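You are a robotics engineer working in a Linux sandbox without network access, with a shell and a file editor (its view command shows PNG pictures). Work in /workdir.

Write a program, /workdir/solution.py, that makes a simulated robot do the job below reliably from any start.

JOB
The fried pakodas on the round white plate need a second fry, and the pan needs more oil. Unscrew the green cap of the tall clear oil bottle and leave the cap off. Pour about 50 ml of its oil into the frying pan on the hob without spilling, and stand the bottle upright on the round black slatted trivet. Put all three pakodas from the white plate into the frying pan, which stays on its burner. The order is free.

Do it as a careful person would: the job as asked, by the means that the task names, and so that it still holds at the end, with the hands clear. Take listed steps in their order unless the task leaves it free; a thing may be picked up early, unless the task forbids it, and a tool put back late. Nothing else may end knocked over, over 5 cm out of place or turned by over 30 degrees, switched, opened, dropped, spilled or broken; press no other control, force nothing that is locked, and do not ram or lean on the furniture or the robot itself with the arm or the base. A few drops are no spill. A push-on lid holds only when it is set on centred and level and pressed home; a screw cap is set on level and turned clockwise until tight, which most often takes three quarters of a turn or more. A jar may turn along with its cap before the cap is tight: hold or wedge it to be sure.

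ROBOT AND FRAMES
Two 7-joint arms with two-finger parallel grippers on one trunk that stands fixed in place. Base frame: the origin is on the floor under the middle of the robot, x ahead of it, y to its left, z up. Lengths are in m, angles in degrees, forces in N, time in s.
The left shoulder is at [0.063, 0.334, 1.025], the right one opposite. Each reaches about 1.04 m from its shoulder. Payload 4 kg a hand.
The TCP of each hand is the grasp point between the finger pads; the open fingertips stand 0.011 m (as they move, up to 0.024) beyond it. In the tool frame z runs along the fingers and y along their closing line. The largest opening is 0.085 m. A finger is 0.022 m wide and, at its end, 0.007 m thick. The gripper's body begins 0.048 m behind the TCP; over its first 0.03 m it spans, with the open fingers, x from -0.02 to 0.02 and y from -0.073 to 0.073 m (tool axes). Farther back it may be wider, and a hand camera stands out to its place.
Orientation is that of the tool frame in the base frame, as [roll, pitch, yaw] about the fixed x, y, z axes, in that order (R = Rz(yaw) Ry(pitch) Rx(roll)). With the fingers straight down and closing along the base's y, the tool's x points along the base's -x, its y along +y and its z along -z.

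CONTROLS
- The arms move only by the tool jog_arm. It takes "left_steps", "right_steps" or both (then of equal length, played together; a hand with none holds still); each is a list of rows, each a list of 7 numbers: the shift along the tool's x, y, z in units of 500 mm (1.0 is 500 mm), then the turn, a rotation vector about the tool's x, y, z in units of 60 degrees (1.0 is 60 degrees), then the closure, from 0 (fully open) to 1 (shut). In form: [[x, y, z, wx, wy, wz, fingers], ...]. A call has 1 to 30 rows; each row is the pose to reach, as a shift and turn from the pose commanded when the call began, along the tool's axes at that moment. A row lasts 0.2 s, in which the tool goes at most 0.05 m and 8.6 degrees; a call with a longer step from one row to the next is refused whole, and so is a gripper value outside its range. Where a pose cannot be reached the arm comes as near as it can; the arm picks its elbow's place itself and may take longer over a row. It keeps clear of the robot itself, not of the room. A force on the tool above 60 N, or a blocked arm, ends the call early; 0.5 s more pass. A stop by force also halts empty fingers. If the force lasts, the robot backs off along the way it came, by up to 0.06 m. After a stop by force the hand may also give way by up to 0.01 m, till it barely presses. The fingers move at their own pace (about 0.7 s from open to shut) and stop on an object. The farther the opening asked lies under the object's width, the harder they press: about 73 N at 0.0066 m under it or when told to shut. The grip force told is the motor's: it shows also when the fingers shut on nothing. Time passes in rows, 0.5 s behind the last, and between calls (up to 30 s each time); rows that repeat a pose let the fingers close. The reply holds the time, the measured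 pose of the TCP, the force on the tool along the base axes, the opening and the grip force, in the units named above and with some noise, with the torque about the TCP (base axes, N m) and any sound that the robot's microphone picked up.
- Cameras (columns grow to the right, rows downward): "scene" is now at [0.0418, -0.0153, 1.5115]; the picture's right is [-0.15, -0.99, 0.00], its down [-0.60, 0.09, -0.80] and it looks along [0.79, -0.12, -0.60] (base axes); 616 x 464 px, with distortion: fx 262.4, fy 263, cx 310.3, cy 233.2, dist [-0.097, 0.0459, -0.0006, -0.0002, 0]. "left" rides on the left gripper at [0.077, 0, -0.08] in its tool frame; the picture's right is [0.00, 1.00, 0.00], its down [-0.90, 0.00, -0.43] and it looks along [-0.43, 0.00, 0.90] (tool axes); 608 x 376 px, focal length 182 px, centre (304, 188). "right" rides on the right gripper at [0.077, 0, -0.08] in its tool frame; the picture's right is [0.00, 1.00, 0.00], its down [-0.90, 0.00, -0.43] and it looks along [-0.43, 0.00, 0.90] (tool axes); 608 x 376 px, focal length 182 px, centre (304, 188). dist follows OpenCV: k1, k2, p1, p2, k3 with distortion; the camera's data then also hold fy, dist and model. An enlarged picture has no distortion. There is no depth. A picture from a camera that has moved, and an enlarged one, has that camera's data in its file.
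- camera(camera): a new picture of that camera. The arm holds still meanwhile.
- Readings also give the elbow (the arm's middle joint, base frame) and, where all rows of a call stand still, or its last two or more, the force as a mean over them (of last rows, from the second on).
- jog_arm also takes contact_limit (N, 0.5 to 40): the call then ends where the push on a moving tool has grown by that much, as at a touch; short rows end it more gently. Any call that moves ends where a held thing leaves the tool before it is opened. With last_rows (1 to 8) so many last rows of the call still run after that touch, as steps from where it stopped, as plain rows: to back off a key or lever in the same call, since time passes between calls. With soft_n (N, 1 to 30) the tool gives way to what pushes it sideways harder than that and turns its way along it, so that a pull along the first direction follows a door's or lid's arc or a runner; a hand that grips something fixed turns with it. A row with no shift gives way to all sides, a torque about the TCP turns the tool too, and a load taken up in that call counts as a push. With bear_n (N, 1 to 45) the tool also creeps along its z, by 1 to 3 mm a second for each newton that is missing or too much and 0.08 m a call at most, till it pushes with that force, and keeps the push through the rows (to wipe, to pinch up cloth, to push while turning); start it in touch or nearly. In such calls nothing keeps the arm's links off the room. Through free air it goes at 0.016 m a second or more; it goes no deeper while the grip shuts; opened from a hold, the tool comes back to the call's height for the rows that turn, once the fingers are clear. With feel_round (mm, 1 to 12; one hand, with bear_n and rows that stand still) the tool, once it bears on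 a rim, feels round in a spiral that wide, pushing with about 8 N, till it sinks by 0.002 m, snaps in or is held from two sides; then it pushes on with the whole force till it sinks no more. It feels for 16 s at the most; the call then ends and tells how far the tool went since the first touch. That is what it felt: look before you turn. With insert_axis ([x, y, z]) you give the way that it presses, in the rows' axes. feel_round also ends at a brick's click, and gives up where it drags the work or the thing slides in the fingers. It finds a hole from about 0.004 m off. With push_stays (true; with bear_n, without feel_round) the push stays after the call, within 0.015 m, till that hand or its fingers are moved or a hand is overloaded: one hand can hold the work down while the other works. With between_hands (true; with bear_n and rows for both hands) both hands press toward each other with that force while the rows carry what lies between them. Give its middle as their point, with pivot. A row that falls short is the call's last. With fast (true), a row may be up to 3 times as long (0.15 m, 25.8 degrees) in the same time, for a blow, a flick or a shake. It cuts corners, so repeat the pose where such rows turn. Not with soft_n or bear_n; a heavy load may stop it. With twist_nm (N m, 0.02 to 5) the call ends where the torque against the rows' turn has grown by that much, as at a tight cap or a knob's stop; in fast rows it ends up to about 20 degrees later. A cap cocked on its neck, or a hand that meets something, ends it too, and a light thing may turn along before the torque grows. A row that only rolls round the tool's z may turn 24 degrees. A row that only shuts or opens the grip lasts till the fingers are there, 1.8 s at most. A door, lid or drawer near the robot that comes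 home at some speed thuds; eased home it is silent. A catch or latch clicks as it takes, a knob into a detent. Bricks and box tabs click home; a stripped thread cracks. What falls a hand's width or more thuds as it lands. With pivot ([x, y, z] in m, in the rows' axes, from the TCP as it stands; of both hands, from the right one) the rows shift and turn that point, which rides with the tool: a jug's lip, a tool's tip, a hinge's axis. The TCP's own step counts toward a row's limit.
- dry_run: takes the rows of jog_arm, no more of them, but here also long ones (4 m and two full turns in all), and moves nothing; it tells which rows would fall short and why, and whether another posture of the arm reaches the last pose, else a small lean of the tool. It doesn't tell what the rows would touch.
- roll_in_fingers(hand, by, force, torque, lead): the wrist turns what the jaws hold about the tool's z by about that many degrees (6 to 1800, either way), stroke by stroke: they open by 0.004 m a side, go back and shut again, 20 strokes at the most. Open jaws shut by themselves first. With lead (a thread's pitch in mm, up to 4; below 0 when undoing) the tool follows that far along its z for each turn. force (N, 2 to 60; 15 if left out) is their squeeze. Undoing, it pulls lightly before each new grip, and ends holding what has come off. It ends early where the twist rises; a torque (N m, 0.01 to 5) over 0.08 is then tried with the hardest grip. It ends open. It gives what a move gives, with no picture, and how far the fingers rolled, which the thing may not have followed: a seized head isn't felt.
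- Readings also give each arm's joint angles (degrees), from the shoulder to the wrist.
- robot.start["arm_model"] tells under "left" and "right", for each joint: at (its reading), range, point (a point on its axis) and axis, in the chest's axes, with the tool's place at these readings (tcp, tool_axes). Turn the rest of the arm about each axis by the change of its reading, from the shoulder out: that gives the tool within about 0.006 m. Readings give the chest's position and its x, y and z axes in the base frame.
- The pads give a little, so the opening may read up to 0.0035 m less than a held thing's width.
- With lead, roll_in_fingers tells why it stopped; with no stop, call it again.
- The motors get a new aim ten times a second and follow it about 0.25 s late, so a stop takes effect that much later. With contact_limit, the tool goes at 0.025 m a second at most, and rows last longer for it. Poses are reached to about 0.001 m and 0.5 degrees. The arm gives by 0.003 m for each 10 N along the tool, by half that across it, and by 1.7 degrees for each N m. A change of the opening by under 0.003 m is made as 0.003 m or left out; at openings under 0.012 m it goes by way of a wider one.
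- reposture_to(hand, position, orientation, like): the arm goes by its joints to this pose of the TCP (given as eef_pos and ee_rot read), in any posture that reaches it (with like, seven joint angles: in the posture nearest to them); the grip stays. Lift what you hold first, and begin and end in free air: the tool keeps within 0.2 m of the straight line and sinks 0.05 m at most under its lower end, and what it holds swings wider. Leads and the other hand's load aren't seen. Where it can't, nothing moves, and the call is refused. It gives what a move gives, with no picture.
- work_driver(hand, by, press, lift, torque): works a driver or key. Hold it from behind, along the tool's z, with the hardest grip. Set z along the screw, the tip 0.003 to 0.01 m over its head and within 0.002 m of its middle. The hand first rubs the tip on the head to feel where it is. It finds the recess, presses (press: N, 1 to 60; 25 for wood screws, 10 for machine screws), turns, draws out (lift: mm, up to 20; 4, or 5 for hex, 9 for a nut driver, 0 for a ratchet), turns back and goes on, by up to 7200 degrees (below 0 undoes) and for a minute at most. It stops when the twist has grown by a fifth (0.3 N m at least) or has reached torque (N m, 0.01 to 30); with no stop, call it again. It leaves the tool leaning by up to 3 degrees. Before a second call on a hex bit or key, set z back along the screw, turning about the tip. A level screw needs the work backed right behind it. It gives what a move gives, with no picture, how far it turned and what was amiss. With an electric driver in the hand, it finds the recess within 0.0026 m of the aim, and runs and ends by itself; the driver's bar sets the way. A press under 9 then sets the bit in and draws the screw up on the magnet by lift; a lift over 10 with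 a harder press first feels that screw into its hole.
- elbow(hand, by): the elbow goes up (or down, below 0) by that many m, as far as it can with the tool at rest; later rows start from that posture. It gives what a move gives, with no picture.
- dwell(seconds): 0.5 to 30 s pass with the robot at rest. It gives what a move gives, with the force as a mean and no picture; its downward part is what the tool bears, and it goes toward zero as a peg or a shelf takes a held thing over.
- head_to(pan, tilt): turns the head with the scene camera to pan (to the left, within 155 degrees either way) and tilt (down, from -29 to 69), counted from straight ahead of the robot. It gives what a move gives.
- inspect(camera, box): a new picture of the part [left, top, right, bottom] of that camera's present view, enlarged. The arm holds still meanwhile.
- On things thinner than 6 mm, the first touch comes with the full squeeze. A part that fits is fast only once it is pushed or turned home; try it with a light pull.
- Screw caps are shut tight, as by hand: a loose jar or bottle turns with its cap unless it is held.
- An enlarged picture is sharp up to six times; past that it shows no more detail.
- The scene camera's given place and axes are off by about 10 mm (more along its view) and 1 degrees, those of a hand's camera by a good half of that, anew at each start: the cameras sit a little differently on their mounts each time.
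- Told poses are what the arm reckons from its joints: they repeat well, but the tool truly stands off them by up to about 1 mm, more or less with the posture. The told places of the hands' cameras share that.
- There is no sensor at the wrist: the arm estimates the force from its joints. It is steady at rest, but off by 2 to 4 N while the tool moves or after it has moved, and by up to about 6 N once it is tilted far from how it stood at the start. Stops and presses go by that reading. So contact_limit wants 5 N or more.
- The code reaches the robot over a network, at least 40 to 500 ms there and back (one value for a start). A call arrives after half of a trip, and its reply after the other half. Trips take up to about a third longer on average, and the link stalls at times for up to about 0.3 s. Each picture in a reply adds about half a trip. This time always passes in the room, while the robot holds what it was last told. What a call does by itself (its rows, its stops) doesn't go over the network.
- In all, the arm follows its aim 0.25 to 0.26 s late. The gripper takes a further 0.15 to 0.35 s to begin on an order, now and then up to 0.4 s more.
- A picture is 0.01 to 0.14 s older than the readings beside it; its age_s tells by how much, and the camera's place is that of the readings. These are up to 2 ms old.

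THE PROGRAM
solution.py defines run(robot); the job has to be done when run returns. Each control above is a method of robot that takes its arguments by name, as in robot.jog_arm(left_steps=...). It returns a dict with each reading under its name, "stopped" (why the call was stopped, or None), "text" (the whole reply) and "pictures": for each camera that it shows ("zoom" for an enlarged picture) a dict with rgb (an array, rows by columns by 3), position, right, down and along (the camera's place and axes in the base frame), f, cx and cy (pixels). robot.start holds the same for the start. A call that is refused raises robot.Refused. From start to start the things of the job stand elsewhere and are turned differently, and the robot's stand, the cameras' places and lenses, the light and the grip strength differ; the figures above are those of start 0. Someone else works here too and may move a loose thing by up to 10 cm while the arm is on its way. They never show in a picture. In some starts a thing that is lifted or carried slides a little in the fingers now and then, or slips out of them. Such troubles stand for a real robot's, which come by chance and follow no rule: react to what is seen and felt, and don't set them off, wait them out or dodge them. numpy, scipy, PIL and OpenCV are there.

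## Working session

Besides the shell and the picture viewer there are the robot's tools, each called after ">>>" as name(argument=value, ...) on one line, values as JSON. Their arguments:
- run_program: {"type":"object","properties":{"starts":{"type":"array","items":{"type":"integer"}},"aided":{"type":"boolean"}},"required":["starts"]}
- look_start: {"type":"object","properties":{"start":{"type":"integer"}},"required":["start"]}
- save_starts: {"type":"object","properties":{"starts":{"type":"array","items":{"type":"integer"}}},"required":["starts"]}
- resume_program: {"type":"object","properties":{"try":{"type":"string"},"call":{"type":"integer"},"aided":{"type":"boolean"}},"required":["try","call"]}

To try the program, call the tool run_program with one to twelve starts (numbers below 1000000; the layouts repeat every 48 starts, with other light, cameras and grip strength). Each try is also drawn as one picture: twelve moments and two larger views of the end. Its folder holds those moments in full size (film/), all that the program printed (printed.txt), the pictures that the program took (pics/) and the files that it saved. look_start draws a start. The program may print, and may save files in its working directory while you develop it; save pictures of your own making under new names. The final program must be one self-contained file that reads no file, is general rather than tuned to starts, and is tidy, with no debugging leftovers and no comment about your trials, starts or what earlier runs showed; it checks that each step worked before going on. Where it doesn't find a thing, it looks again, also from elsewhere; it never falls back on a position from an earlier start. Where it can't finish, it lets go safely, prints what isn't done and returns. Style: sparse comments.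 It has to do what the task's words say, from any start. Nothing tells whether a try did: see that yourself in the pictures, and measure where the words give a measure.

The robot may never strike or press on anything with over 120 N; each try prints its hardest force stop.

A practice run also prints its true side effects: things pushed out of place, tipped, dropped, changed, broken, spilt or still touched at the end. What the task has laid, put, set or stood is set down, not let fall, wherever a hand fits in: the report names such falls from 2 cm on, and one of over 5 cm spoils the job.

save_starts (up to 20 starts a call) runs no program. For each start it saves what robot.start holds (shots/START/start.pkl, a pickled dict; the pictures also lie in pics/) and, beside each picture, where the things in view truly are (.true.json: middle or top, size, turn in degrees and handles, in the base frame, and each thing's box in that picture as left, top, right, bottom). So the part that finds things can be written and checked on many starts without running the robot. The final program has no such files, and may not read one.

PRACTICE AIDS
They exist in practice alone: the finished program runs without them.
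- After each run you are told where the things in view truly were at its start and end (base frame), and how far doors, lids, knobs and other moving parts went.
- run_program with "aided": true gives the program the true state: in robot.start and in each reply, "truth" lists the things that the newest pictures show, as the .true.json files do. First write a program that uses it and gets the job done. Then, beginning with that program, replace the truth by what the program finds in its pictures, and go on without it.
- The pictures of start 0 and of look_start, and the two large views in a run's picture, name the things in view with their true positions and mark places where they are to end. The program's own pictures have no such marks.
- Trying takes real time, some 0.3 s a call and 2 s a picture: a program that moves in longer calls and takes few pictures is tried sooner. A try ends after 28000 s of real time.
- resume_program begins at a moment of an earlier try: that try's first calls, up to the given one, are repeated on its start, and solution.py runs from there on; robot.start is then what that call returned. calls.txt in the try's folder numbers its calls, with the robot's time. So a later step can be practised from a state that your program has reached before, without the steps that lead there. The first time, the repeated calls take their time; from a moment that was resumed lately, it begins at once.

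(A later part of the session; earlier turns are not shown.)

```bash
cd /workdir/dev; sed -n 1,420p d_job.py
```

```text
class Gauge:
    """Reads the oil in the tipped bottle with the camera of the hand that holds it."""

    def __init__(self, arm, pic, foot, axes):
        view = camera_axes(pic)
        self.arm, self.pic = arm, pic
        self.spot = foot + axes @ [0.165, 0.012, BOTTLE_INNER]
        self.foot, self.axes = view.T @ (foot - pic['position']), view.T @ axes

    def read(self, wait):
        """The time, the millilitres in the bottle and how many millimetres the oil stands over the lip, or None."""
        time = self.arm.link.call('dwell', seconds=wait)['t']
        pic = self.arm.zoom(self.pic, self.spot, 0.03)
        view = camera_axes(pic)
        foot, axes = pic['position'] + view @ self.foot, view @ self.axes
        level = find_oil_level(pic, foot, axes)
        if level is None:
            log('   no level')  #DEV
            return None
        log('   gauge tilt %.2f V %.1f head %.2f force %.1f' % (np.degrees(np.arccos(axes[2, 0])), oil_volume(foot, axes, level), 1000 * (level - (foot + axes @ LIP)[2]), self.arm.reading('mean force')[2] / 0.009025))  #DEV
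        return time, oil_volume(foot, axes, level), 1000 * (level - (foot + axes @ LIP)[2])

    def at_rest(self):
        """The millilitres and the height over the lip once the oil has stopped swaying, or None."""
        last = self.read(2.0)
        for _ in range(5):
            reading = self.read(0.5)
            if reading and last and abs(reading[1] - last[1]) < 6:
                return np.mean([reading[1:], last[1:]], 0)
            last = reading or last
        return None


# ---------------------------------------------------------------- the job

LEFT_POST, RIGHT_POST = np.array([0.45, 0.25, 1.16]), np.array([0.42, -0.42, 1.235])
SIDE_POST = np.array([0.5, 0.0, 1.08])
CAMERA_OFFSET = 0.077
PAN_SLOTS = ((0.018, -0.03), (0.018, 0.03), (-0.035, 0.0))
CAP_GRIP = COUNTER + CAP_TOP - CAP_HEIGHT + fingertip(2 * CAP_RADIUS)

# Openings that hold without crushing (m), and the least grip force that means a hold (N)
PAKODA_PINCH, BODY_PINCH, HOLD = 0.0213, 0.072, 4.0

# The oil rises over the lip by HEAD_PER_DEGREE (mm) and the bottle holds ML_PER_DEGREE less for each degree of tilt
OIL_WANTED, HEAD_PER_DEGREE, ML_PER_DEGREE = 51.0, 2.75, 47.0
POUR_YAW = -10


class Job:
    def __init__(self, robot):
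        self.link = Link(robot)
        self.left, self.right = Arm(self.link, 'left'), Arm(self.link, 'right')
        self.pan = self.plate = self.trivet = self.cap = None
        self.laid, self.in_pan = [], []
        self.bottle_held = False
        self.seat, self.slip = np.zeros(4), np.zeros(4)
        self.tilt = self.pour_pitch = 0.0

    def check(self, tag, name, p, offset=(0, 0)):  #DEV
        ts = self.link.truth.get(name)  #DEV
        if p is None or not ts: return log(tag, p)  #DEV
        t = min(ts, key=lambda t: apart(t['centre'], p))  #DEV
        log(tag, p, 'err mm', ((p - t['centre'])[:2] - offset) * 1000, 'true', t['centre'], t.get('yaw'), t.get('tilt'))  #DEV

    def attempt(self, what, step):
        try:
            step()
        except (Unfinished, self.link.robot.Refused) as why:
            print(f'Not done: {what} ({why})')
            log('NOT DONE', what, why)  #DEV
            return False
        return True

    def search(self, what, find, pics):
        """Find a thing in these pictures, else with the head turned several ways."""
        for pic in pics:
            found = find(pic)
            if found is not None:
                return found
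        for pan, tilt in ((-5, 42), (-35, 48), (25, 48), (-5, 62)):
            self.link.call('head_to', pan=pan, tilt=tilt)
            found = find(self.link.picture('scene'))
            if found is not None:
                return found
        raise Unfinished(f'the {what} is not to be seen')

    def survey(self):
        self.link.call('head_to', pan=-5, tilt=42)
        self.right_views = self.right.calibrate(RIGHT_POST, 25)
        self.right.go(RIGHT_POST, tool_axes(self.right.yaw_to(RIGHT_POST), 90))
        left_views = self.left.calibrate(LEFT_POST, -35)
        self.pan = self.search('pan', find_pan, left_views[::-1] + self.right_views[::-1])
        self.plate = self.search('white plate', find_plate, left_views)
        self.trivet = self.search('trivet', find_trivet, left_views[::-1] + self.right_views)
        self.check('pan', 'frying pan', self.pan, (0.034, 0.076)); self.check('plate', 'side plate', self.plate); self.check('trivet', 'trivet', self.trivet)  #DEV

    def follow_pan(self, pic, tolerance=0.0):
        pan = find_pan(pic, around(self.pan, 0.22))
        self.check(' pan', 'frying pan', pan, (0.034, 0.076))  #DEV
        if pan is not None and apart(pan, self.pan) > tolerance:
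            self.pan = pan

    def follow_trivet(self, pic, least=0.55):
        """True if this picture shows the trivet."""
        trivet = find_trivet(pic, around(self.trivet, 0.25), least)
        self.check(' trivet', 'trivet', trivet)  #DEV
        if trivet is not None:
            self.trivet = trivet
        return trivet is not None

    def free_places(self, room):
        """Bare places on the worktop, those nearest to the cap first."""
        pic = self.right.look()
        self.follow_trivet(pic)
        points, reach = bare_worktop(self.right_views + [pic], self.cap, self.trivet)
        points = points[reach > room]
        return points[np.argsort(apart(points, self.cap))]

    # -- pakodas

    def move_pakodas(self):
        misses = 0
        for _ in range(10):
            lumps = self.pakodas_on_plate()
            if not lumps and max(len(self.laid), len(self.in_pan)) < 3:
                lumps = self.stray_pakodas()
            if not lumps:
                break
            if self.pick_pakoda(lumps, PAKODA_PINCH - 0.0025 * np.clip(misses - 1, 0, 2)):
                self.place_pakoda()
                misses = 0
            else:
                misses += 1
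        count = max(len(self.laid), len(self.in_pan))
        if lumps or count < 3:
            raise Unfinished(f'{count} of them are in the pan')

    def pakodas_on_plate(self):
        arm = self.left
        arm.move(at_height(self.plate, 1.05), tool_axes(arm.yaw_to(self.plate), 90), step=0.045, angle=8)
        pic = arm.look()
        self.plate = self.search('white plate', find_plate, [pic])
        lumps = [p for p, _ in find_pakodas(pic, PLATE_FLOOR + PAKODA_HALF, around(self.plate, 0.13))]
        log('lumps', len(lumps))  #DEV
        return [p for p in lumps if apart(p, self.plate) < PLATE_RADIUS]

    def stray_pakodas(self):
        """Pakodas that lie beside the way from the plate to the pan."""
        arm = self.left
        way = self.plate + np.linspace(0, 1, 20)[:, None] * (self.pan - self.plate)
        for p, pitch in ((way[0], 90), (way[8], 70)):
            arm.move(at_height(p, 1.1), tool_axes(bearing(self.pan - self.plate), pitch))
            found = [p for p, _ in find_pakodas(arm.look(), COUNTER + PAKODA_HALF, around(way[8], 0.4))
                     if apart(way, p).min() < 0.22 and apart(p, self.pan) > PAN_RADIUS + 0.02]
            log('strays', found)  #DEV
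            if found:
                return found
        self.count_in_pan()
        return []

    def sight_pakoda(self, lump, within):
        found = [f for f in find_pakodas(self.left.look(), lump[2], around(lump, 0.07)) if apart(f[0], lump) < within]
        self.check(' sight', 'pakoda', found[0][0] if found else None)  #DEV
        return min(found, key=lambda f: apart(f[0], lump), default=None)

    def closing_yaw(self, lump, outlines, others):
        """The turn of the hand that shuts across the narrow side with the fingers clear of the other pakodas."""
        def cost(yaw):
            fingers = [lump + s * 0.028 * heading(yaw + 90) for s in (-1, 1)]
            crowding = sum(max(0, 0.033 - apart(f, o)) for f in fingers for o in others)
            return np.mean([breadth(o, yaw + a) for o in outlines for a in (80, 90, 100)]) + crowding

        return min(self.left.yaw_to(lump) + np.arange(-88, 89, 4), key=cost)

    def pick_pakoda(self, lumps, pinch):
        arm = self.left
        lump, *others = sorted(lumps, key=lambda p: apart(p, self.pan))
        # Seen from straight above with the hand turned both ways, the camera's own offset cancels.
        sights = []
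        for roll in (88, -88):
            R = tool_axes(arm.yaw_to(lump), 90, roll)
            arm.move(lump + 0.08 * UP - CAMERA_OFFSET * R[:, 0], R, angle=8.4)
            sights.append(self.sight_pakoda(lump, 0.025))
        if None in sights or apart(sights[0][0], sights[1][0]) > 0.02:
            return False
        (first, second), outlines = zip(*sights)
        lump = (first + second) / 2
        yaw = self.closing_yaw(lump, outlines, others)
        width = np.mean([breadth(o, yaw + 90) for o in outlines])
        self.check(' lump yaw %.0f width %.4f' % (yaw, width), 'pakoda', lump)  #DEV
        if self.reach_round(lump, tool_axes(yaw, 90), width):
            arm.grip(pinch)
            log(' PINCH', round(pinch, 4), arm.width, arm.squeeze)  #DEV
            self.held_at = arm.axes.T @ (lump - arm.pos) * [1, 0, 1]
            if arm.squeeze > HOLD and arm.move(arm.pos + 0.012 * UP, step=0.005) and arm.squeeze > HOLD:
                return True
            log(' lost', arm.width, arm.squeeze)  #DEV
            arm.grip(width + 0.008)
        arm.move(at_height(arm.pos, lump[2] + 0.07))
        arm.grip(OPEN)
        return False

    def reach_round(self, lump, R, width):
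        """Lower the fingers on both sides of the pakoda, right down to what it lies on."""
        arm = self.left
        floor = lump[2] - PAKODA_HALF
        arm.asked = width + 0.02
        arm.move(lump + 0.042 * UP, R, angle=8.4)
        sight = self.sight_pakoda(lump, 0.012)
        if sight is None:
            return False
        arm.feel_to(at_height(lump, floor + 0.008 + fingertip(arm.asked)), R, step=0.003, limit=6)
        if self.sight_pakoda(sight[0], 0.007) is None:
            return False
        arm.asked = width + 0.008
        arm.feel_to(at_height(lump, floor - 0.003 + fingertip(arm.asked)), R, step=0.0012, limit=5)
        log(' touch %.4f' % (arm.pos[2] - fingertip(arm.width)), arm.reading('wrist_force'), (arm.pos - lump) * 1000)  #DEV
        arm.move(at_height(lump, arm.pos[2] + 0.002), R)
        return arm.pos[2] - fingertip(arm.width) < lump[2]

    def pan_pose(self):
        """The hand's pose for setting the pakoda on a free place in the pan."""
        arm = self.left
        yaw = arm.yaw_to(self.pan)
        slots = [at_height(self.pan, PAN_FLOOR + 0.019) + a * heading(yaw) + b * heading(yaw + 90) for a, b in PAN_SLOTS]
        slot = max(slots, key=lambda s: min([0.04] + [apart(s, p) for p in self.in_pan + self.laid]))
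        for pitch in range(75, 29, -3):
            R = tool_axes(yaw, pitch)
            pos = slot - R @ self.held_at
            if arm.reaches(pos, R) and arm.reaches(pos + 0.06 * UP, R):
                return pos, R
        raise Unfinished('the pan is out of reach')

    def place_pakoda(self):
        arm = self.left
        pos, R = self.pan_pose()
        back = -unit(at_height(R[:, 2], 0))
        arm.move(at_height(arm.pos, PAN_RIM + 0.03), step=0.015)
        if arm.squeeze > HOLD / 2:
            arm.move(pos + 0.06 * UP + 0.04 * back, R, step=0.025, angle=5)
        log(' over pan', arm.width, arm.squeeze, (arm.pos - pos) * 1000)  #DEV
        if arm.squeeze > HOLD / 2:
            self.follow_pan(arm.look(), 0.008)
            pos, R = self.pan_pose()
            arm.move(pos + 0.035 * UP, R, step=0.015)
            arm.feel_to(pos, R, limit=6)
            log(' release', (arm.pos - pos) * 1000, arm.width, arm.squeeze)  #DEV
            if apart(arm.pos, pos) < 0.02:
                self.laid.append(arm.pos + R @ self.held_at)
            arm.grip(arm.width + 0.014)
        arm.move(arm.pos + 0.05 * UP, step=0.015)
        arm.asked = OPEN
        arm.move(pos + 0.11 * UP + 0.09 * back, R)
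        self.count_in_pan()

    def count_in_pan(self):
        pic = self.left.zoom(self.left.look(), self.pan, 0.12)
        self.follow_pan(pic)
        self.in_pan = [p for p, _ in find_pakodas(pic, PAN_FLOOR + 0.016, around(self.pan, 0.11)) if apart(p, self.pan) < 0.085]
        log('in pan', [(p - self.pan)[:2] * 1000 for p in self.in_pan], [(t['foot_top_z'], t['tilt']) for t in self.link.truth.get('pakoda') or []])  #DEV

    # -- getting hold of the bottle

    def open_bottle(self):
        self.let_go(self.left)
        self.left.go(LEFT_POST, tool_axes(self.left.yaw_to(LEFT_POST), 90))
        self.bring_bottle_near()
        self.take_bottle()
        self.take_cap_off()

    def cap_axes(self, cap):
        """The steepest way for the right hand to come at the cap."""
        grasp = at_height(cap, CAP_GRIP)
        for pitch in range(90, 44, -5):
            R = tool_axes(self.right.yaw_to(cap), pitch)
            if self.right.reaches(grasp, R) and self.right.reaches(grasp + 0.05 * UP, R):
                return R
        raise Unfinished('the bottle is out of reach')

    def side_yaw(self, foot):
        """The direction from which the left hand best takes a bottle that stands here, or None."""
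        for yaw in (-70, -60, -80, -90, -50, -100, -110, -120):
            R = tool_axes(yaw, 0)
            grasp = foot + BODY_GRIP * UP
            back = grasp - 0.12 * R[:, 2] + 0.07 * UP
            if self.left.reaches(grasp, R) and self.left.reaches(back, R) and (back - 0.31 * R[:, 2])[0] > 0.22:
                return yaw
        return None

    def fit_to_open(self, p):
        reach = apart(p, self.right.chain.shoulder)
        return 0.26 < reach < 0.48 and self.side_yaw(at_height(p, COUNTER)) is not None

    def sight_cap(self):
        arm = self.right
        pic = arm.look()
        cap = find_cap(pic)
        return None if cap is None else find_cap(arm.zoom(pic, cap - 0.012 * UP, 0.04), around(cap, 0.03))

    def grip_cap(self):
        """Shut the right hand on the cap of the standing bottle."""
        arm = self.right
        for _ in range(5):
            R = self.cap_axes(self.cap)
            over = at_height(self.cap, CAP_GRIP + 0.05)
            arm.move(at_height(arm.pos, max(arm.pos[2], over[2])))
            arm.move(over, R)
            sights = []
            for roll in (88, -88):
                arm.move(over, R @ turn(UP, roll), angle=8.4)
                sights.append(self.sight_cap())
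                self.check(' cap', 'lid', sights[-1])  #DEV
            arm.move(over, R, angle=8.4)
            last = self.sight_cap()
            self.check(' cap', 'lid', last)  #DEV
            if last is None:
                arm.move(RIGHT_POST, tool_axes(arm.yaw_to(RIGHT_POST), 90))
                self.cap = self.search('green cap', find_cap, [arm.look()])
                continue
            if any(s is None or apart(s, last) > 0.012 for s in sights) or apart(last, self.cap) > 0.025:
                self.cap = last
                continue
            self.cap = np.mean(sights, 0)
            grasp = at_height(self.cap, CAP_GRIP) - 0.012 * at_height(R[:, 2], 0)
            arm.move(grasp + 0.035 * UP, R)
            if arm.feel_to(grasp, R):
                last = self.sight_cap()
                self.check(' cap down', 'lid', last)  #DEV
                if last is not None and apart(last, self.cap) < 0.006:
                    arm.settle(grasp, R)
                    arm.grip(0)
                    log(' cap grip', arm.width, arm.squeeze, R[2, 2])  #DEV
                    if self.cap_in_fingers():
                        return
                    arm.grip(OPEN)
        raise Unfinished('the right hand got no hold of the cap')

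    def cap_in_fingers(self):
        return abs(self.right.width - 2 * CAP_RADIUS) < 0.005

    def bring_bottle_near(self):
        """Leave the right hand upright on the cap, with the bottle where both hands can work on it."""
        arm = self.right
        self.cap = self.search('green cap', find_cap, [arm.look()] + self.right_views)
        self.check('cap', 'lid', self.cap)  #DEV
        for _ in range(4):
            self.grip_cap()
            if arm.axes[2, 2] < -0.999 and self.fit_to_open(self.cap):
                return
            places = self.free_places(0.055)
            spot = next(filter(self.fit_to_open, places[apart(places, arm.chain.shoulder) < 0.455][:150]), None)
            if spot is None:
                raise Unfinished('there is no free place to open the bottle')
            shift = at_height(spot - self.cap, 0)
            log('carry', self.cap, 'to', spot)  #DEV
            clear = apart(self.cap + np.linspace(0, 1, 20)[:, None] * shift, self.trivet).min() > TRIVET_RADIUS + 0.05
            start = arm.pos
            lift = (0.012 if clear else 0.035) * UP
            if arm.move(start + lift, step=0.005) and arm.move(start + lift + shift, step=0.012):
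                arm.set_down(start[2])
            self.cap = self.cap + at_height(arm.pos - start, 0)
            log(' set', arm.pos - start)  #DEV
            arm.grip(OPEN)
            arm.move(arm.pos + 0.05 * UP, step=0.015)
        raise Unfinished('the bottle could not be brought within reach of both hands')

    def take_bottle(self):
        """Turn the bottle by its cap till a flat side faces the left hand, and shut that hand on it."""
        left, right = self.left, self.right
        foot = at_height(right.pos, COUNTER)
        yaw = self.side_yaw(foot)
        if yaw is None:
            raise Unfinished('the left hand cannot reach the bottle')
        R = tool_axes(yaw, 0)
        left.go(SIDE_POST, tool_axes(-80, 0))
        left.move(foot + (BODY_GRIP + 0.07) * UP - 0.118 * R[:, 2], R)
        for _ in range(6):
            facing = find_facing(left.zoom(left.look(), foot + 0.09 * UP, 0.075), foot)
            log('facing', facing, yaw)  #DEV
            skew = 20 if facing is None else wrap(yaw - facing, 90)
            if abs(skew) < 2.5:
                return self.grip_body(foot, R)
            right.move(right.pos, turn(UP, skew) @ right.axes, angle=4)
        raise Unfinished('the bottle could not be turned square to the left hand')

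    def grip_body(self, foot, R):
        arm = self.left
        grasp = foot + BODY_GRIP * UP + BODY_DEPTH * R[:, 2]
        arm.move(grasp - 0.06 * R[:, 2], R, step=0.02)
        arm.settle(grasp - 0.06 * R[:, 2], R)
        if not arm.feel_to(grasp, R):
            raise Unfinished('the left hand does not fit round the bottle')
        for _ in range(3):
            arm.grip(BODY_PINCH)
            log('body', arm.width, arm.squeeze)  #DEV
            if arm.squeeze > 15:
                break
            arm.grip(OPEN)
        else:
            raise Unfinished('the left hand got no hold of the bottle')
        self.bottle_held = True
        pic = arm.look()
        seat = find_seat(pic, arm.pos, arm.axes)
        self.seat, self.slip = np.zeros(4) if seat is None else seat, np.zeros(4)
        # The hand is to lean when it pours, so that its camera looks at the oil from a little above.
        foot, axes = held_bottle(arm.pos, arm.axes, self.seat)
        self.pour_pitch = np.clip(np.degrees(((pic['position'] - foot) @ axes[:, 1] + 0.006) / 0.08), 0, 10)
        log('pour pitch', self.pour_pitch)  #DEV

    def sight_bottle(self):
        """Note how far the bottle has slipped in the fingers; returns the picture."""
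        arm = self.left
        if arm.squeeze < HOLD:
            self.bottle_held = False
            raise Unfinished('the bottle has slipped out of the hand')
        pic = arm.look()
        seat = find_seat(pic, arm.pos, arm.axes, self.seat)
        if seat is not None:
            self.slip = seat - self.seat
```

```bash
cd /workdir/dev; sed -n 420,670p d_job.py
```

```text
            self.slip = seat - self.seat
        t = (self.link.truth.get('sunflower oil bottle') or [None])[0]; log('in hand', arm.width, arm.squeeze, t and (arm.axes.T @ (t['centre'] - arm.pos) * 1000, t['tilt'], t['yaw']))  #DEV
        return pic

    # -- the cap

    def take_cap_off(self):
        arm = self.right
        start = arm.pos
        for _ in range(3):
            reply = self.link.call('roll_in_fingers', hand='right', by=-720, force=40, torque=2.0, lead=-3)
            log('roll', arm.pos - start, arm.width, arm.squeeze, self.left.width, self.left.squeeze, arm.reading('joint angles'))  #DEV
            if 'come off' in reply['text']:
                break
        arm.asked = 0
        if not arm.feel_to(start + 0.04 * UP, limit=12) or not self.cap_in_fingers():
            raise Unfinished('the cap did not come off')
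        arm.unwind()
        aside = arm.pos + 0.19 * heading(-100)
        arm.move(aside, tool_axes(arm.yaw_to(aside), 70))

    def put_cap_down(self):
        """On the place where the bottle stood, if that is free."""
        arm = self.right
        spot = self.cap
        self.follow_trivet(arm.look())
        bottle = held_bottle(self.left.pos, self.left.axes, self.slip)[0]
        if apart(spot, self.trivet) < TRIVET_RADIUS + 0.03 or apart(spot, bottle) < 0.2:
            spot = next((p for p in self.free_places(0.035)
                         if apart(p, bottle) > 0.2 and 0.26 < apart(p, arm.chain.shoulder) < 0.55), None)
        if spot is None:
            raise Unfinished('there is no free place for it')
        down, R = at_height(spot, COUNTER + fingertip(2 * CAP_RADIUS)), tool_axes(arm.yaw_to(spot), 90)
        arm.move(down + 0.2 * UP, R)
        arm.move(down + 0.03 * UP, R)
        if not self.cap_in_fingers():
            raise Unfinished('it has slipped out of the hand')
        if np.linalg.norm(arm.pos - down) > 0.04 or not arm.set_down(down[2]):
            raise Unfinished('it found no footing')
        log('cap down', (arm.pos - down) * 1000, arm.width)  #DEV
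        arm.grip(0.06)
        self.cap = down
        arm.move(down + 0.2 * UP, R)
        arm.asked = OPEN

    def watch(self, thing, pitch):
        """A picture from the right hand, which keeps well to the right of this thing."""
        post = RIGHT_POST + min(0, thing[1] - 0.25 - RIGHT_POST[1]) * Y
        self.right.move(post, tool_axes(35, pitch))
        return self.right.look()

    # -- pouring

    def pour_pose(self, tilt):
        """The left hand's pose with the bottle's lip over the pan, as low as is safe at this tilt."""
        R = tool_axes(POUR_YAW, self.pour_pitch * min(tilt / 60, 1), tilt)
        foot, axes = held_bottle(np.zeros(3), R, self.slip)
        lip = foot + axes @ LIP
        along = np.linspace(0, BOTTLE_HEIGHT, 28)
        side = np.c_[along, np.interp(along, SHOULDER, [BOTTLE_HALF, CAP_RADIUS]), 0 * along]
        hand = [[x, y, z] for x in (-0.015, 0.015) for y, z in ((0.05, 0.01), (0.075, -0.04))]
        rim = np.vstack([foot + side @ axes.T, hand @ R.T]) - lip
        target = self.pan + 0.012 * heading(POUR_YAW + 90)
        floor = np.interp(apart(target + rim, self.pan), [PAN_RADIUS + 0.02, PAN_RADIUS + 0.06], [PAN_RIM, GRATE])
        return at_height(target, (floor - rim[:, 2]).max() + np.interp(tilt, [0, 60], [0.055, 0.025])) - lip, R

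    def tilt_to(self, end, rate=4.0):
        start, self.tilt = self.tilt, end
        rows = max(int(np.ceil(abs(end - start) / rate)), 1)
        if not self.left.play([self.pour_pose(a) for a in np.linspace(start, end, rows + 1)[1:]]):
            self.tilt = np.degrees(np.arccos(min(self.left.axes[2, 0], 1)))
            raise Unfinished('the tipping of the bottle was stopped')

    def carry_to_pan(self):
        arm = self.left
        for _ in range(3):
            foot, R = held_bottle(arm.pos, arm.axes, self.slip)
            if arm.move(arm.pos + 0.02 * UP, step=0.006) and arm.squeeze > HOLD:
                break
            arm.grip(OPEN)
            self.bottle_held = False
            self.grip_body(foot, R)
        pos, R = self.pour_pose(0)
        arm.move(at_height(arm.pos, pos[2]), step=0.015)
        self.sight_bottle()
        arm.move(*self.pour_pose(0), step=0.02, angle=3)

    def pour(self):
        arm = self.left
        self.follow_pan(self.watch(self.pan, 45), 0.02)
        self.sight_bottle()
        arm.move(*self.pour_pose(0), step=0.02, angle=3)
        try:
            self.tilt_to(76)
            pic = self.sight_bottle()
            gauge = Gauge(arm, pic, *held_bottle(arm.pos, arm.axes, self.seat + self.slip))
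            arm.move(*self.pour_pose(self.tilt), step=0.008)
            self.tilt_to_brink(gauge)
            # The oil is measured before and after at the same tilts, where none runs.
            marks = self.tilt + np.array([0, 0.7, 1.4])
            before, head = self.measure(gauge, marks)
            poured = 0
            for _ in range(4):
                self.dose(gauge, np.mean(before) - poured, OIL_WANTED - poured, head)
                self.tilt_to(marks[0] - 1.5, 6)
                after, head = self.measure(gauge, marks)
                poured = np.median(before - after)
                log('POURED %.1f' % poured, before, after, marks)  #DEV
                if poured > OIL_WANTED - 7:
                    break
            self.right.zoom(self.right.look(), self.pan + 0.06 * UP, 0.16)  #DEV
        finally:
            self.tilt_to(0, 6)
        if abs(poured - OIL_WANTED) > 12:
            raise Unfinished(f'about {poured:.0f} ml were poured')

    def tilt_to_brink(self, gauge):
        """Till the oil stands some 7 mm under the lip."""
        while self.tilt < 102:
            reading = gauge.at_rest()
            if reading is None and self.tilt > 85:
                break
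            step = 2 if reading is None else (-7 - reading[1]) / HEAD_PER_DEGREE
            self.tilt_to(self.tilt + min(step, 6), 1.5)
            if reading is not None and step < 4:
                return
        raise Unfinished('the oil in the bottle is not to be seen')

    def measure(self, gauge, tilts):
        """The millilitres that the bottle shows at each of these tilts, and the oil's height over the lip at the last."""
        readings = []
        for tilt in tilts:
            self.tilt_to(tilt)
            readings.append(gauge.at_rest())
            if readings[-1] is None:
                raise Unfinished('the oil in the bottle cannot be measured')
        volumes, heads = np.transpose(readings)
        return volumes, np.median(heads + (tilts[-1] - tilts) * HEAD_PER_DEGREE)

    def dose(self, gauge, volume, wanted, head):
        """Tip the bottle till the wanted millilitres have run out, counting what runs while it is tipped back."""
        goal = volume - wanted
        self.tilt_to(self.tilt + (3.2 + wanted / 20 - head) / HEAD_PER_DEGREE, 1.0)
        history, blind = [], 0
        while blind < 3 and self.tilt < 105:
            reading = gauge.read(0.5)
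            blind = 0 if reading else blind + 1
            history += [reading] if reading else []
            if len(history) < 2:
                continue
            (then, earlier, _), (now, volume, _) = history[max(len(history) - 3, 0)], history[-1]
            rate = np.clip((earlier - volume) / (now - then), 0, 8)
            log('  dose left %.1f rate %.1f' % (volume - goal, rate))  #DEV
            if volume - 1.6 * rate < goal + 1:
                return
            if rate < 1.0 and len(history) > 3:
                self.tilt_to(self.tilt + 0.25 + min(volume - goal, wanted) / ML_PER_DEGREE)
                history = []

    # -- the trivet

    def stand_on_trivet(self):
        arm, eye = self.left, self.right
        for _ in range(4):
            self.trivet = self.search('trivet', find_trivet, [self.watch(self.trivet, 60)])
            self.check('trivet', 'trivet', self.trivet)  #DEV
            foot = self.trivet
            self.watch(foot, 60)
            self.hover(foot)
            if self.follow_trivet(eye.zoom(eye.look(), foot, 0.17), 0.38) and apart(foot, self.trivet) < 0.012:
                return self.stand(foot)
            arm.move(at_height(arm.pos, self.pour_pose(0)[0][2]), step=0.015)
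            arm.move(*self.pour_pose(0), step=0.02, angle=3)
        raise Unfinished('the trivet is not to be seen under the bottle')

    def stand_on_worktop(self):
        spot = next((p for p in self.free_places(0.06)[:300]
                     if apart(p, self.cap) > 0.08 and self.side_yaw(p) is not None), None)
        if spot is None:
            raise Unfinished('there is no free place for it')
        self.watch(spot, 60)
        self.hover(spot)
        self.stand(spot)

    def standing_pose(self, foot):
        """The left hand's pose in which the bottle stands upright on this place."""
        yaw = self.side_yaw(foot)
        if yaw is None:
            raise Unfinished('the place is out of reach')
        R = tool_axes(yaw, np.clip(self.slip[3], -8, 25))
        return foot - held_bottle(np.zeros(3), R, self.slip)[0], R

    def hover(self, foot):
        arm = self.left
        self.sight_bottle()
        pos, R = self.standing_pose(foot)
        arm.move(at_height(pos, max(arm.pos[2], pos[2] + 0.04)), R, step=0.02, angle=3)
        arm.move(pos + 0.04 * UP, R, step=0.015)

    def stand(self, foot):
        arm = self.left
        self.sight_bottle()
        pos, R = self.standing_pose(foot)
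        arm.move(pos + 0.02 * UP, R, step=0.008, angle=2)
        arm.settle(pos + 0.02 * UP, R)
        if not arm.set_down(pos[2]):
            raise Unfinished('the bottle found no footing')
        log('stood', (arm.pos - pos) * 1000, self.slip * [1000, 1000, 1000, 1])  #DEV
        arm.grip(OPEN)
        self.bottle_held = False
        back = -unit(at_height(R[:, 2], 0))
        arm.move(arm.pos + 0.07 * back, step=0.006)
        arm.move(pos + 0.15 * back + 0.05 * UP, R)
        upright = find_facing(arm.zoom(arm.look(), foot + 0.09 * UP, 0.075), foot) is not None
        log('end', upright, self.link.truth.get('sunflower oil bottle'), foot)  #DEV
        if not upright:
            raise Unfinished('the bottle is not seen to stand where it was put')

    # -- giving up

    def let_go(self, arm):
        """Set down whatever this hand still holds, open it and draw it back."""
        if arm.asked == OPEN:
            return
        if arm.squeeze > HOLD / 2 and arm.width > 0.01:
            arm.feel_to(at_height(arm.pos, COUNTER))
        arm.grip(OPEN)
        arm.move(arm.pos - 0.08 * arm.axes[:, 2], step=0.01)


def run(robot):
    job = Job(robot)
    _JOB.append(job)  #DEV
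    if not job.attempt('the whole job', job.survey):
        return
    job.attempt('putting the three pakodas into the pan', job.move_pakodas)
    if job.attempt('opening the bottle, pouring and standing it on the trivet', job.open_bottle):
        carried = job.attempt('taking the bottle to the pan and pouring', job.carry_to_pan)
        job.attempt('putting the cap down', job.put_cap_down)
        if carried:
            job.attempt('pouring 50 ml of oil', job.pour)
        if not job.attempt('standing the bottle on the trivet', job.stand_on_trivet) and job.bottle_held:
            job.attempt('standing the bottle on the worktop instead', job.stand_on_worktop)
    for arm in (job.right, job.left):
        job.attempt(f'clearing the {arm.hand} hand', lambda: job.let_go(arm))
```

```bash
cd /workdir; for s in 15 21 63 103; do echo "== $s"; grep -E "WEDGE|NEW|!" runs/033_start$s/log.txt | cut -c1-170; done
```

```text
== 15
[3 7.1] NEW 0 [0.036, 0.031, 0.025]
[10 16.2] WEDGE [27.0, 27.2, [28.4, 3.9], [28.4, 4.1], [28.4, 4.8], 2.3, True, True]
[17 25.9] WEDGE [26.8, 26.8, [28.4, 5.3], [28.4, 5.4], [28.4, 5.0], 2.2, True, True]
[24 35.9] WEDGE [26.8, 26.8, [28.4, 6.4], [28.4, 5.7], [28.4, 5.8], 2.3, True, True]
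[31 45.0] WEDGE [26.7, 26.8, [28.4, 5.5], [28.4, 5.9], [28.4, 6.3], 2.2, True, True]
[38 54.7] WEDGE [27.3, 27.6, [28.8, 3.1], [28.8, 4.2], [28.8, 3.8], 2.2, True, True]
[45 64.2] WEDGE [27.0, 27.2, [28.4, 4.5], [28.4, 4.5], [28.4, 4.9], 2.2, True, True]
[52 74.0] WEDGE [27.2, 26.8, [28.4, 5.4], [28.4, 5.7], [28.4, 5.5], 2.3, True, True]
[59 83.9] WEDGE [27.1, 26.8, [28.4, 6.0], [28.4, 5.5], [28.4, 5.2], 2.3, True, True]
[66 93.9] WEDGE [27.2, 27.6, [28.8, 3.4], [28.8, 3.5], [28.8, 3.3], 2.3, True, True]
[73 103.7] WEDGE [26.9, 27.2, [28.4, 4.8], [28.4, 4.3], [28.4, 4.5], 2.2, True, True]
[80 113.3] WEDGE [26.8, 26.8, [28.4, 5.4], [28.4, 5.2], [28.4, 5.8], 2.2, True, True]
[82 116.9] NEW 1 [0.038, 0.033, 0.023]
[89 126.7] WEDGE [26.2, 25.6, [27.2, 3.9], [27.2, 4.3], [27.2, 3.9], 2.8, True, True]
[93 132.9]    ! jog_arm stopped in row 7 (left hand): the force on the tool changed by as much as was asked; the commanded pose now lies on the row's line, as far along a
[96 136.6] WEDGE [25.7, 26.0, [27.2, 4.8], [26.0, 0.0], [26.0, 0.1], 2.4, np.False_, True]
[103 145.9] WEDGE [25.7, 26.0, [27.2, 4.7], [27.2, 5.1], [27.2, 5.0], 2.3, True, True]
[110 156.0] WEDGE [25.8, 25.6, [27.2, 5.1], [27.2, 5.4], [27.2, 5.9], 2.3, True, True]
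[114 162.1]    ! jog_arm stopped in row 7 (left hand): the force on the tool changed by as much as was asked; the commanded pose now lies on the row's line, as far along 
[117 166.1] WEDGE [25.5, 25.6, [26.8, 2.5], [25.6, 0.0], [25.6, 0.4], 2.3, np.False_, True]
[124 175.5] WEDGE [26.3, 26.8, [27.2, 3.3], [27.6, 3.5], [27.6, 2.8], 2.3, True, True]
[128 181.8]    ! jog_arm stopped in row 7 (left hand): the force on the tool changed by as much as was asked; the commanded pose now lies on the row's line, as far along 
[131 185.5] WEDGE [25.8, 26.0, [27.2, 4.4], [27.2, 3.9], [27.2, 4.2], 2.5, np.False_, True]
[138 194.7] WEDGE [25.4, 25.6, [27.2, 6.2], [27.2, 5.6], [27.2, 5.6], 2.2, True, True]
[145 204.5] WEDGE [25.4, 25.6, [27.2, 5.8], [27.2, 6.0], [27.2, 5.7], 2.4, True, True]
[147 207.6] NEW 2 [0.037, 0.032, 0.025]
[154 216.6] WEDGE [26.3, 26.4, [27.2, 2.7], [27.6, 3.0], [27.6, 3.1], 2.2, True, True]
[161 226.6] WEDGE [26.2, 26.0, [27.2, 5.2], [27.2, 4.4], [27.2, 4.4], 2.4, True, True]
[165 232.1]    ! jog_arm stopped in row 7 (left hand): the force on the tool changed by as much as was asked; the commanded pose now lies on the row's line, as far along 
[168 235.9] WEDGE [25.4, 25.6, [26.4, 3.2], [25.6, 0.1], [26.0, 0.4], 2.4, np.False_, True]
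[175 245.3] WEDGE [26.3, 26.8, [27.6, 2.9], [27.6, 2.7], [27.6, 2.3], 2.2, True, True]
[182 255.2] WEDGE [25.9, 26.4, [27.2, 3.6], [27.2, 3.1], [27.2, 4.1], 2.3, True, True]
[189 265.2] WEDGE [25.6, 25.6, [27.2, 5.7], [27.2, 5.3], [27.2, 4.8], 2.3, True, True]
[193 271.6]    ! jog_arm stopped in row 7 (left hand): the force on the tool changed by as much as was asked; the commanded pose now lies on the row's line, as far along 
[196 275.6] WEDGE [25.7, 25.6, [26.4, 2.8], [25.6, 0.0], [25.6, 1.4], 2.4, np.False_, True]
[203 285.0] WEDGE [25.8, 25.6, [27.2, 5.8], [27.2, 4.8], [27.2, 5.1], 2.3, True, True]
[210 295.1] WEDGE [26.3, 26.4, [27.6, 3.5], [27.6, 3.7], [27.6, 3.0], 2.3, True, True]
== 21
[3 6.8] NEW 0 [0.038, 0.033, 0.023]
[7 11.3]    ! jog_arm stopped in row 7 (left hand): the force on the tool changed by as much as was asked; the commanded pose now lies on the row's line, as far along as 
[10 14.5] WEDGE [25.4, 25.5, [26.9, 6.0], [25.5, 0.0], [25.8, 1.4], 2.2, np.False_, True]
[14 19.2]    ! jog_arm stopped in row 7 (left hand): the force on the tool changed by as much as was asked; the commanded pose now lies on the row's line, as far along as
[17 22.4] WEDGE [25.9, 25.5, [26.9, 2.8], [25.5, 0.1], [25.8, 0.7], 2.2, np.False_, True]
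[19 24.8] NEW 1 [0.037, 0.032, 0.025]
[26 32.3] WEDGE [25.6, 25.5, [27.2, 5.0], [27.2, 5.5], [27.2, 4.5], 2.1, True, True]
[33 40.6] WEDGE [25.7, 25.5, [27.9, 13.9], [27.2, 6.8], [27.2, 6.5], 2.0, True, True]
[40 48.2] WEDGE [25.9, 26.5, [27.2, 4.3], [27.2, 4.6], [27.2, 3.8], 2.0, True, True]
[47 56.7] WEDGE [25.6, 25.5, [27.2, 5.9], [27.2, 5.7], [27.2, 5.2], 2.1, True, True]
[51 61.9]    ! jog_arm stopped in row 7 (left hand): the force on the tool changed by as much as was asked; the commanded pose now lies on the row's line, as far along as
[54 65.2] WEDGE [25.5, 25.5, [26.5, 3.5], [25.2, 0.0], [25.5, 1.2], 2.1, np.False_, True]
[61 73.3] WEDGE [26.3, 26.5, [27.2, 3.5], [27.2, 3.6], [27.2, 3.0], 2.2, True, True]
[68 82.4] WEDGE [25.5, 25.8, [27.2, 4.1], [27.2, 4.4], [27.2, 4.7], 2.2, True, True]
[72 87.7]    ! jog_arm stopped in row 7 (left hand): the force on the tool changed by as much as was asked; the commanded pose now lies on the row's line, as far along as
[75 90.6] WEDGE [25.7, 25.5, [26.5, 2.7], [25.5, 0.1], [25.5, 0.2], 2.2, np.False_, True]
[79 95.2]    ! jog_arm stopped in row 7 (left hand): the force on the tool changed by as much as was asked; the commanded pose now lies on the row's line, as far along as
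[82 98.4] WEDGE [25.6, 25.5, [26.5, 2.8], [25.5, 0.1], [25.5, 0.2], 2.1, np.False_, True]
[84 100.2] NEW 2 [0.036, 0.031, 0.025]
[91 108.1] WEDGE [27.4, 27.5, [28.9, 4.1], [28.9, 4.1], [28.9, 4.0], 2.1, True, True]
[98 116.5] WEDGE [26.7, 27.2, [28.6, 6.0], [28.6, 5.1], [28.6, 5.3], 2.1, True, True]
[105 124.8] WEDGE [26.6, 26.9, [28.6, 5.8], [28.6, 6.6], [28.6, 6.6], 2.1, True, True]
[112 132.7] WEDGE [27.3, 27.5, [28.6, 4.0], [28.9, 4.0], [28.9, 4.0], 2.0, True, True]
[119 141.0] WEDGE [27.2, 27.2, [28.6, 5.6], [28.6, 5.6], [28.6, 5.7], 2.1, True, True]
[126 149.3] WEDGE [27.4, 27.5, [28.9, 3.7], [28.9, 3.5], [28.9, 3.5], 2.1, True, True]
[133 157.4] WEDGE [26.7, 27.2, [28.6, 5.4], [28.6, 4.8], [28.6, 5.1], 2.0, True, True]
[140 165.7] WEDGE [27.1, 26.9, [28.6, 5.6], [28.6, 6.0], [28.6, 5.8], 2.0, True, True]
[147 174.2] WEDGE [26.9, 26.5, [27.5, 9.5], [27.5, 9.5], [27.5, 9.0], 2.5, True, True]
[154 182.6] WEDGE [27.4, 27.9, [28.9, 3.1], [28.9, 3.5], [28.9, 2.5], 2.0, True, True]
[161 192.3] WEDGE [26.9, 27.2, [28.6, 4.8], [28.6, 4.5], [28.6, 5.6], 2.8, True, True]
[168 200.5] WEDGE [26.6, 26.9, [28.6, 6.0], [28.6, 6.4], [28.6, 5.7], 2.0, True, True]
[175 208.8] WEDGE [27.3, 27.5, [28.9, 4.4], [28.9, 3.2], [28.9, 4.1], 2.0, True, True]
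[182 217.1] WEDGE [26.7, 27.2, [28.6, 5.4], [28.6, 4.5], [28.6, 5.0], 2.0, True, True]
[189 225.6] WEDGE [26.7, 26.9, [28.6, 6.8], [28.6, 6.1], [28.6, 6.7], 2.1, True, True]
[196 233.9] WEDGE [27.6, 27.5, [28.9, 3.5], [28.9, 3.9], [28.9, 4.1], 2.1, True, True]
[203 242.4] WEDGE [27.5, 27.9, [28.9, 2.8], [28.9, 2.5], [28.9, 2.8], 2.0, True, True]
[210 250.7] WEDGE [27.4, 27.2, [28.6, 4.4], [28.6, 4.0], [28.6, 3.7], 2.1, True, True]
[217 258.9] WEDGE [27.1, 26.9, [28.6, 6.0], [28.6, 5.8], [28.6, 5.1], 2.0, True, True]
[224 267.1] WEDGE [27.4, 27.5, [28.9, 3.4], [28.9, 3.5], [28.9, 3.3], 2.0, True, True]
[231 275.4] WEDGE [26.6, 27.2, [28.6, 5.3], [28.6, 5.0], [28.6, 5.0], 2.1, True, True]
[238 283.8] WEDGE [27.5, 27.5, [28.9, 3.8], [28.9, 3.0], [28.9, 3.3], 2.0, True, True]
[245 292.8] WEDGE [27.6, 27.2, [28.6, 4.1], [28.6, 4.4], [28.6, 4.6], 2.5, True, True]
[252 301.0] WEDGE [26.6, 26.9, [28.6, 5.7], [28.6, 5.5], [28.6, 5.6], 2.0, True, True]
== 63
[3 6.1] NEW 0 [0.037, 0.032, 0.025]
[10 14.5] WEDGE [26.4, 26.0, [26.8, 8.4], [26.8, 8.5], [26.8, 8.0], 2.6, True, True]
[17 22.9] WEDGE [25.8, 26.0, [27.2, 4.6], [27.2, 4.2], [27.2, 4.8], 2.1, True, True]
[24 31.5] WEDGE [26.4, 26.4, [27.2, 3.3], [27.2, 3.1], [27.2, 3.3], 2.2, True, True]
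[31 39.7] WEDGE [25.8, 26.0, [27.2, 4.2], [27.2, 4.1], [27.2, 4.5], 2.0, True, True]
[35 45.0]    ! jog_arm stopped in row 7 (left hand): the force on the tool changed by as much as was asked; the commanded pose now lies on the row's line, as far along as
[38 48.2] WEDGE [25.6, 25.6, [26.4, 3.1], [25.6, 0.0], [25.6, 0.4], 2.1, np.False_, True]
[45 56.3] WEDGE [25.4, 25.6, [27.2, 5.4], [27.2, 5.4], [27.2, 5.2], 2.2, True, True]
[52 64.8] WEDGE [26.0, 26.4, [27.2, 3.0], [27.2, 3.6], [27.2, 3.3], 2.0, True, True]
[56 70.1]    ! jog_arm stopped in row 7 (left hand): the force on the tool changed by as much as was asked; the commanded pose now lies on the row's line, as far along as
[59 73.3] WEDGE [25.9, 26.0, [26.8, 2.2], [26.0, 0.0], [26.0, 0.8], 2.1, np.False_, True]
[63 78.2]    ! jog_arm stopped in row 7 (left hand): the force on the tool changed by as much as was asked; the commanded pose now lies on the row's line, as far along as
[66 81.4] WEDGE [25.4, 26.0, [27.2, 4.7], [27.2, 4.5], [27.2, 5.1], 2.3, np.False_, True]
[73 89.2] WEDGE [26.1, 26.8, [27.2, 2.2], [27.6, 2.5], [27.6, 2.9], 2.0, True, True]
[77 94.4]    ! jog_arm stopped in row 7 (left hand): the force on the tool changed by as much as was asked; the commanded pose now lies on the row's line, as far along as
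[80 97.8] WEDGE [25.5, 26.0, [26.8, 3.1], [26.0, 0.1], [26.0, 0.3], 2.2, np.False_, True]
[84 102.7]    ! jog_arm stopped in row 7 (left hand): the force on the tool changed by as much as was asked; the commanded pose now lies on the row's line, as far along a
[87 105.9] WEDGE [25.5, 25.2, [29.6, 0.7], [26.8, 0.0], [26.8, 0.0], 2.3, np.False_, True]
[89 108.4] NEW 1 [0.038, 0.033, 0.023]
[93 113.1]    ! jog_arm stopped in row 7 (left hand): the force on the tool changed by as much as was asked; the commanded pose now lies on the row's line, as far along a
[96 116.3] WEDGE [25.7, 26.0, [27.2, 4.8], [26.0, 0.1], [26.0, 0.9], 2.2, np.False_, True]
[100 120.9]    ! jog_arm stopped in row 7 (left hand): the force on the tool changed by as much as was asked; the commanded pose now lies on the row's line, as far along 
[103 124.1] WEDGE [26.2, 26.0, [27.2, 3.6], [26.0, 0.0], [26.0, 0.1], 2.0, np.False_, True]
[105 126.6] NEW 2 [0.036, 0.031, 0.025]
[112 134.1] WEDGE [27.4, 27.2, [28.4, 4.8], [28.4, 5.1], [28.4, 5.2], 2.1, True, True]
[119 142.5] WEDGE [26.8, 26.8, [28.4, 6.2], [28.4, 5.5], [28.4, 6.0], 2.0, True, True]
[126 151.1] WEDGE [27.5, 27.6, [28.8, 2.9], [28.8, 3.5], [28.8, 4.2], 2.1, True, True]
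[133 159.5] WEDGE [27.2, 27.2, [28.4, 4.8], [28.4, 5.2], [28.4, 4.7], 2.1, True, True]
[140 167.9] WEDGE [27.1, 26.8, [28.4, 5.7], [28.4, 6.0], [28.4, 5.9], 2.0, True, True]
[147 176.2] WEDGE [26.9, 26.8, [28.4, 6.1], [28.4, 6.2], [28.4, 6.5], 2.1, True, True]
[154 184.6] WEDGE [27.5, 27.6, [28.8, 4.1], [28.8, 4.0], [28.8, 4.0], 2.1, True, True]
[161 193.0] WEDGE [27.2, 27.2, [28.4, 5.2], [28.4, 5.6], [28.4, 4.9], 2.1, True, True]
[168 201.2] WEDGE [27.5, 27.6, [28.8, 3.6], [28.8, 3.1], [28.8, 3.6], 2.1, True, True]
[175 209.6] WEDGE [27.4, 27.2, [28.4, 4.8], [28.4, 4.0], [28.4, 5.3], 2.1, True, True]
[182 217.8] WEDGE [27.5, 28.0, [28.8, 2.7], [28.8, 2.5], [28.8, 3.4], 2.0, True, True]
[189 226.2] WEDGE [27.2, 27.2, [28.4, 4.2], [28.4, 4.4], [28.4, 4.6], 2.1, True, True]
[196 234.4] WEDGE [27.6, 28.0, [28.8, 2.9], [28.8, 3.0], [28.8, 2.5], 2.0, True, True]
[203 242.8] WEDGE [27.1, 27.2, [28.4, 3.9], [28.4, 4.3], [28.4, 4.5], 2.1, True, True]
[210 251.2] WEDGE [26.9, 26.8, [28.4, 4.8], [28.4, 5.5], [28.4, 5.3], 2.1, True, True]
[217 259.7] WEDGE [27.5, 27.6, [28.8, 3.6], [28.8, 3.3], [28.8, 3.6], 2.1, True, True]
[224 268.8] WEDGE [27.6, 27.2, [29.2, 1.9], [29.2, 2.3], [29.2, 2.5], 2.8, True, True]
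[231 277.7] WEDGE [26.9, 26.4, [28.0, 9.7], [27.6, 9.7], [27.6, 10.0], 2.6, True, True]
[238 286.1] WEDGE [27.5, 28.0, [28.8, 2.9], [28.8, 3.2], [28.8, 3.1], 2.0, True, True]
[245 294.6] WEDGE [27.1, 27.2, [28.4, 4.7], [28.4, 4.2], [28.4, 4.7], 2.1, True, True]
[252 302.8] WEDGE [27.1, 26.8, [28.4, 5.4], [28.4, 5.4], [28.4, 5.6], 2.0, True, True]
== 103
[3 7.0] NEW 0 [0.038, 0.033, 0.023]
[10 14.5] WEDGE [25.5, 26.0, [27.1, 5.5], [27.1, 4.6], [27.1, 4.7], 2.1, True, True]
[14 19.4]    ! jog_arm stopped in row 7 (left hand): the force on the tool changed by as much as was asked; the commanded pose now lies on the row's line, as far along as
[17 22.9] WEDGE [25.5, 25.5, [26.9, 2.8], [25.5, 0.1], [25.5, 0.1], 2.1, np.False_, True]
[21 27.4]    ! jog_arm stopped in row 7 (left hand): the force on the tool changed by as much as was asked; the commanded pose now lies on the row's line, as far along as
[24 30.4] WEDGE [25.6, 25.5, [26.9, 2.8], [25.5, 0.0], [25.5, 0.8], 2.1, np.False_, True]
[26 32.9] NEW 1 [0.037, 0.032, 0.025]
[33 40.2] WEDGE [26.1, 25.5, [26.9, 5.9], [27.1, 4.9], [27.1, 5.3], 2.0, True, True]
[40 48.3] WEDGE [25.6, 25.5, [26.9, 6.1], [27.1, 5.4], [27.1, 5.9], 2.0, True, True]
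[47 56.4] WEDGE [26.1, 26.5, [27.1, 3.0], [27.1, 3.4], [27.1, 3.5], 2.1, True, True]
[54 64.5] WEDGE [26.0, 26.0, [27.1, 4.5], [27.1, 4.6], [27.1, 4.7], 2.0, True, True]
[61 72.6] WEDGE [26.2, 26.5, [27.1, 2.5], [27.6, 2.8], [27.1, 2.4], 2.0, True, True]
[65 77.7]    ! jog_arm stopped in row 7 (left hand): the force on the tool changed by as much as was asked; the commanded pose now lies on the row's line, as far along as
[68 80.8] WEDGE [26.1, 26.0, [26.9, 3.2], [26.0, 0.1], [26.0, 0.5], 2.1, np.False_, True]
[75 88.2] WEDGE [25.6, 26.0, [27.1, 6.1], [27.1, 4.4], [27.1, 4.0], 2.0, True, True]
[82 96.2] WEDGE [25.7, 25.5, [27.1, 5.1], [27.1, 5.7], [27.1, 5.3], 2.0, True, True]
[86 101.3]    ! jog_arm stopped in row 7 (left hand): the force on the tool changed by as much as was asked; the commanded pose now lies on the row's line, as far along a
[89 104.3] WEDGE [25.5, 25.5, [26.5, 3.5], [25.5, 0.1], [25.5, 1.0], 2.1, np.False_, True]
[96 111.6] WEDGE [26.1, 26.9, [27.6, 2.3], [27.6, 2.1], [27.6, 3.0], 2.0, True, True]
[103 119.7] WEDGE [26.2, 26.0, [27.1, 4.1], [27.1, 4.2], [27.1, 4.3], 2.0, True, True]
[110 127.8] WEDGE [26.4, 26.9, [27.6, 2.8], [27.6, 2.9], [27.6, 3.0], 2.0, True, True]
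[117 136.0] WEDGE [26.3, 26.0, [27.1, 3.3], [27.1, 3.9], [27.1, 3.9], 2.2, True, True]
[124 144.2] WEDGE [26.2, 26.9, [27.6, 2.8], [27.6, 2.6], [27.6, 2.6], 2.0, True, True]
[131 152.9] WEDGE [25.6, 25.3, [27.1, 5.4], [27.1, 5.0], [27.1, 5.5], 2.5, True, True]
[138 161.0] WEDGE [26.3, 26.5, [27.1, 3.2], [27.1, 3.4], [27.1, 3.4], 2.0, True, True]
[142 166.2]    ! jog_arm stopped in row 7 (left hand): the force on the tool changed by as much as was asked; the commanded pose now lies on the row's line, as far along 
[145 169.4] WEDGE [25.8, 26.0, [26.9, 2.8], [26.0, 0.0], [26.0, 1.1], 2.2, np.False_, True]
[152 176.9] WEDGE [25.9, 26.0, [27.1, 4.3], [27.1, 3.6], [27.1, 4.3], 2.0, True, True]
[159 184.9] WEDGE [26.0, 25.5, [27.1, 5.7], [27.1, 5.3], [27.1, 4.8], 2.0, True, True]
[166 193.8] WEDGE [26.0, 25.5, [27.1, 4.8], [27.1, 4.8], [27.1, 4.4], 2.6, True, True]
[173 202.6] WEDGE [26.0, 25.5, [27.1, 4.6], [27.1, 4.1], [27.6, 4.4], 2.5, True, True]
[175 205.4] NEW 2 [0.036, 0.031, 0.025]
[182 213.1] WEDGE [27.1, 26.9, [24.8, 27.7], [28.8, 0.0], [28.8, 0.1], 2.5, True, True]
[189 221.2] WEDGE [26.6, 26.9, [26.9, 0.1], [26.9, 0.8], [26.9, 0.4], 2.0, True, True]
```

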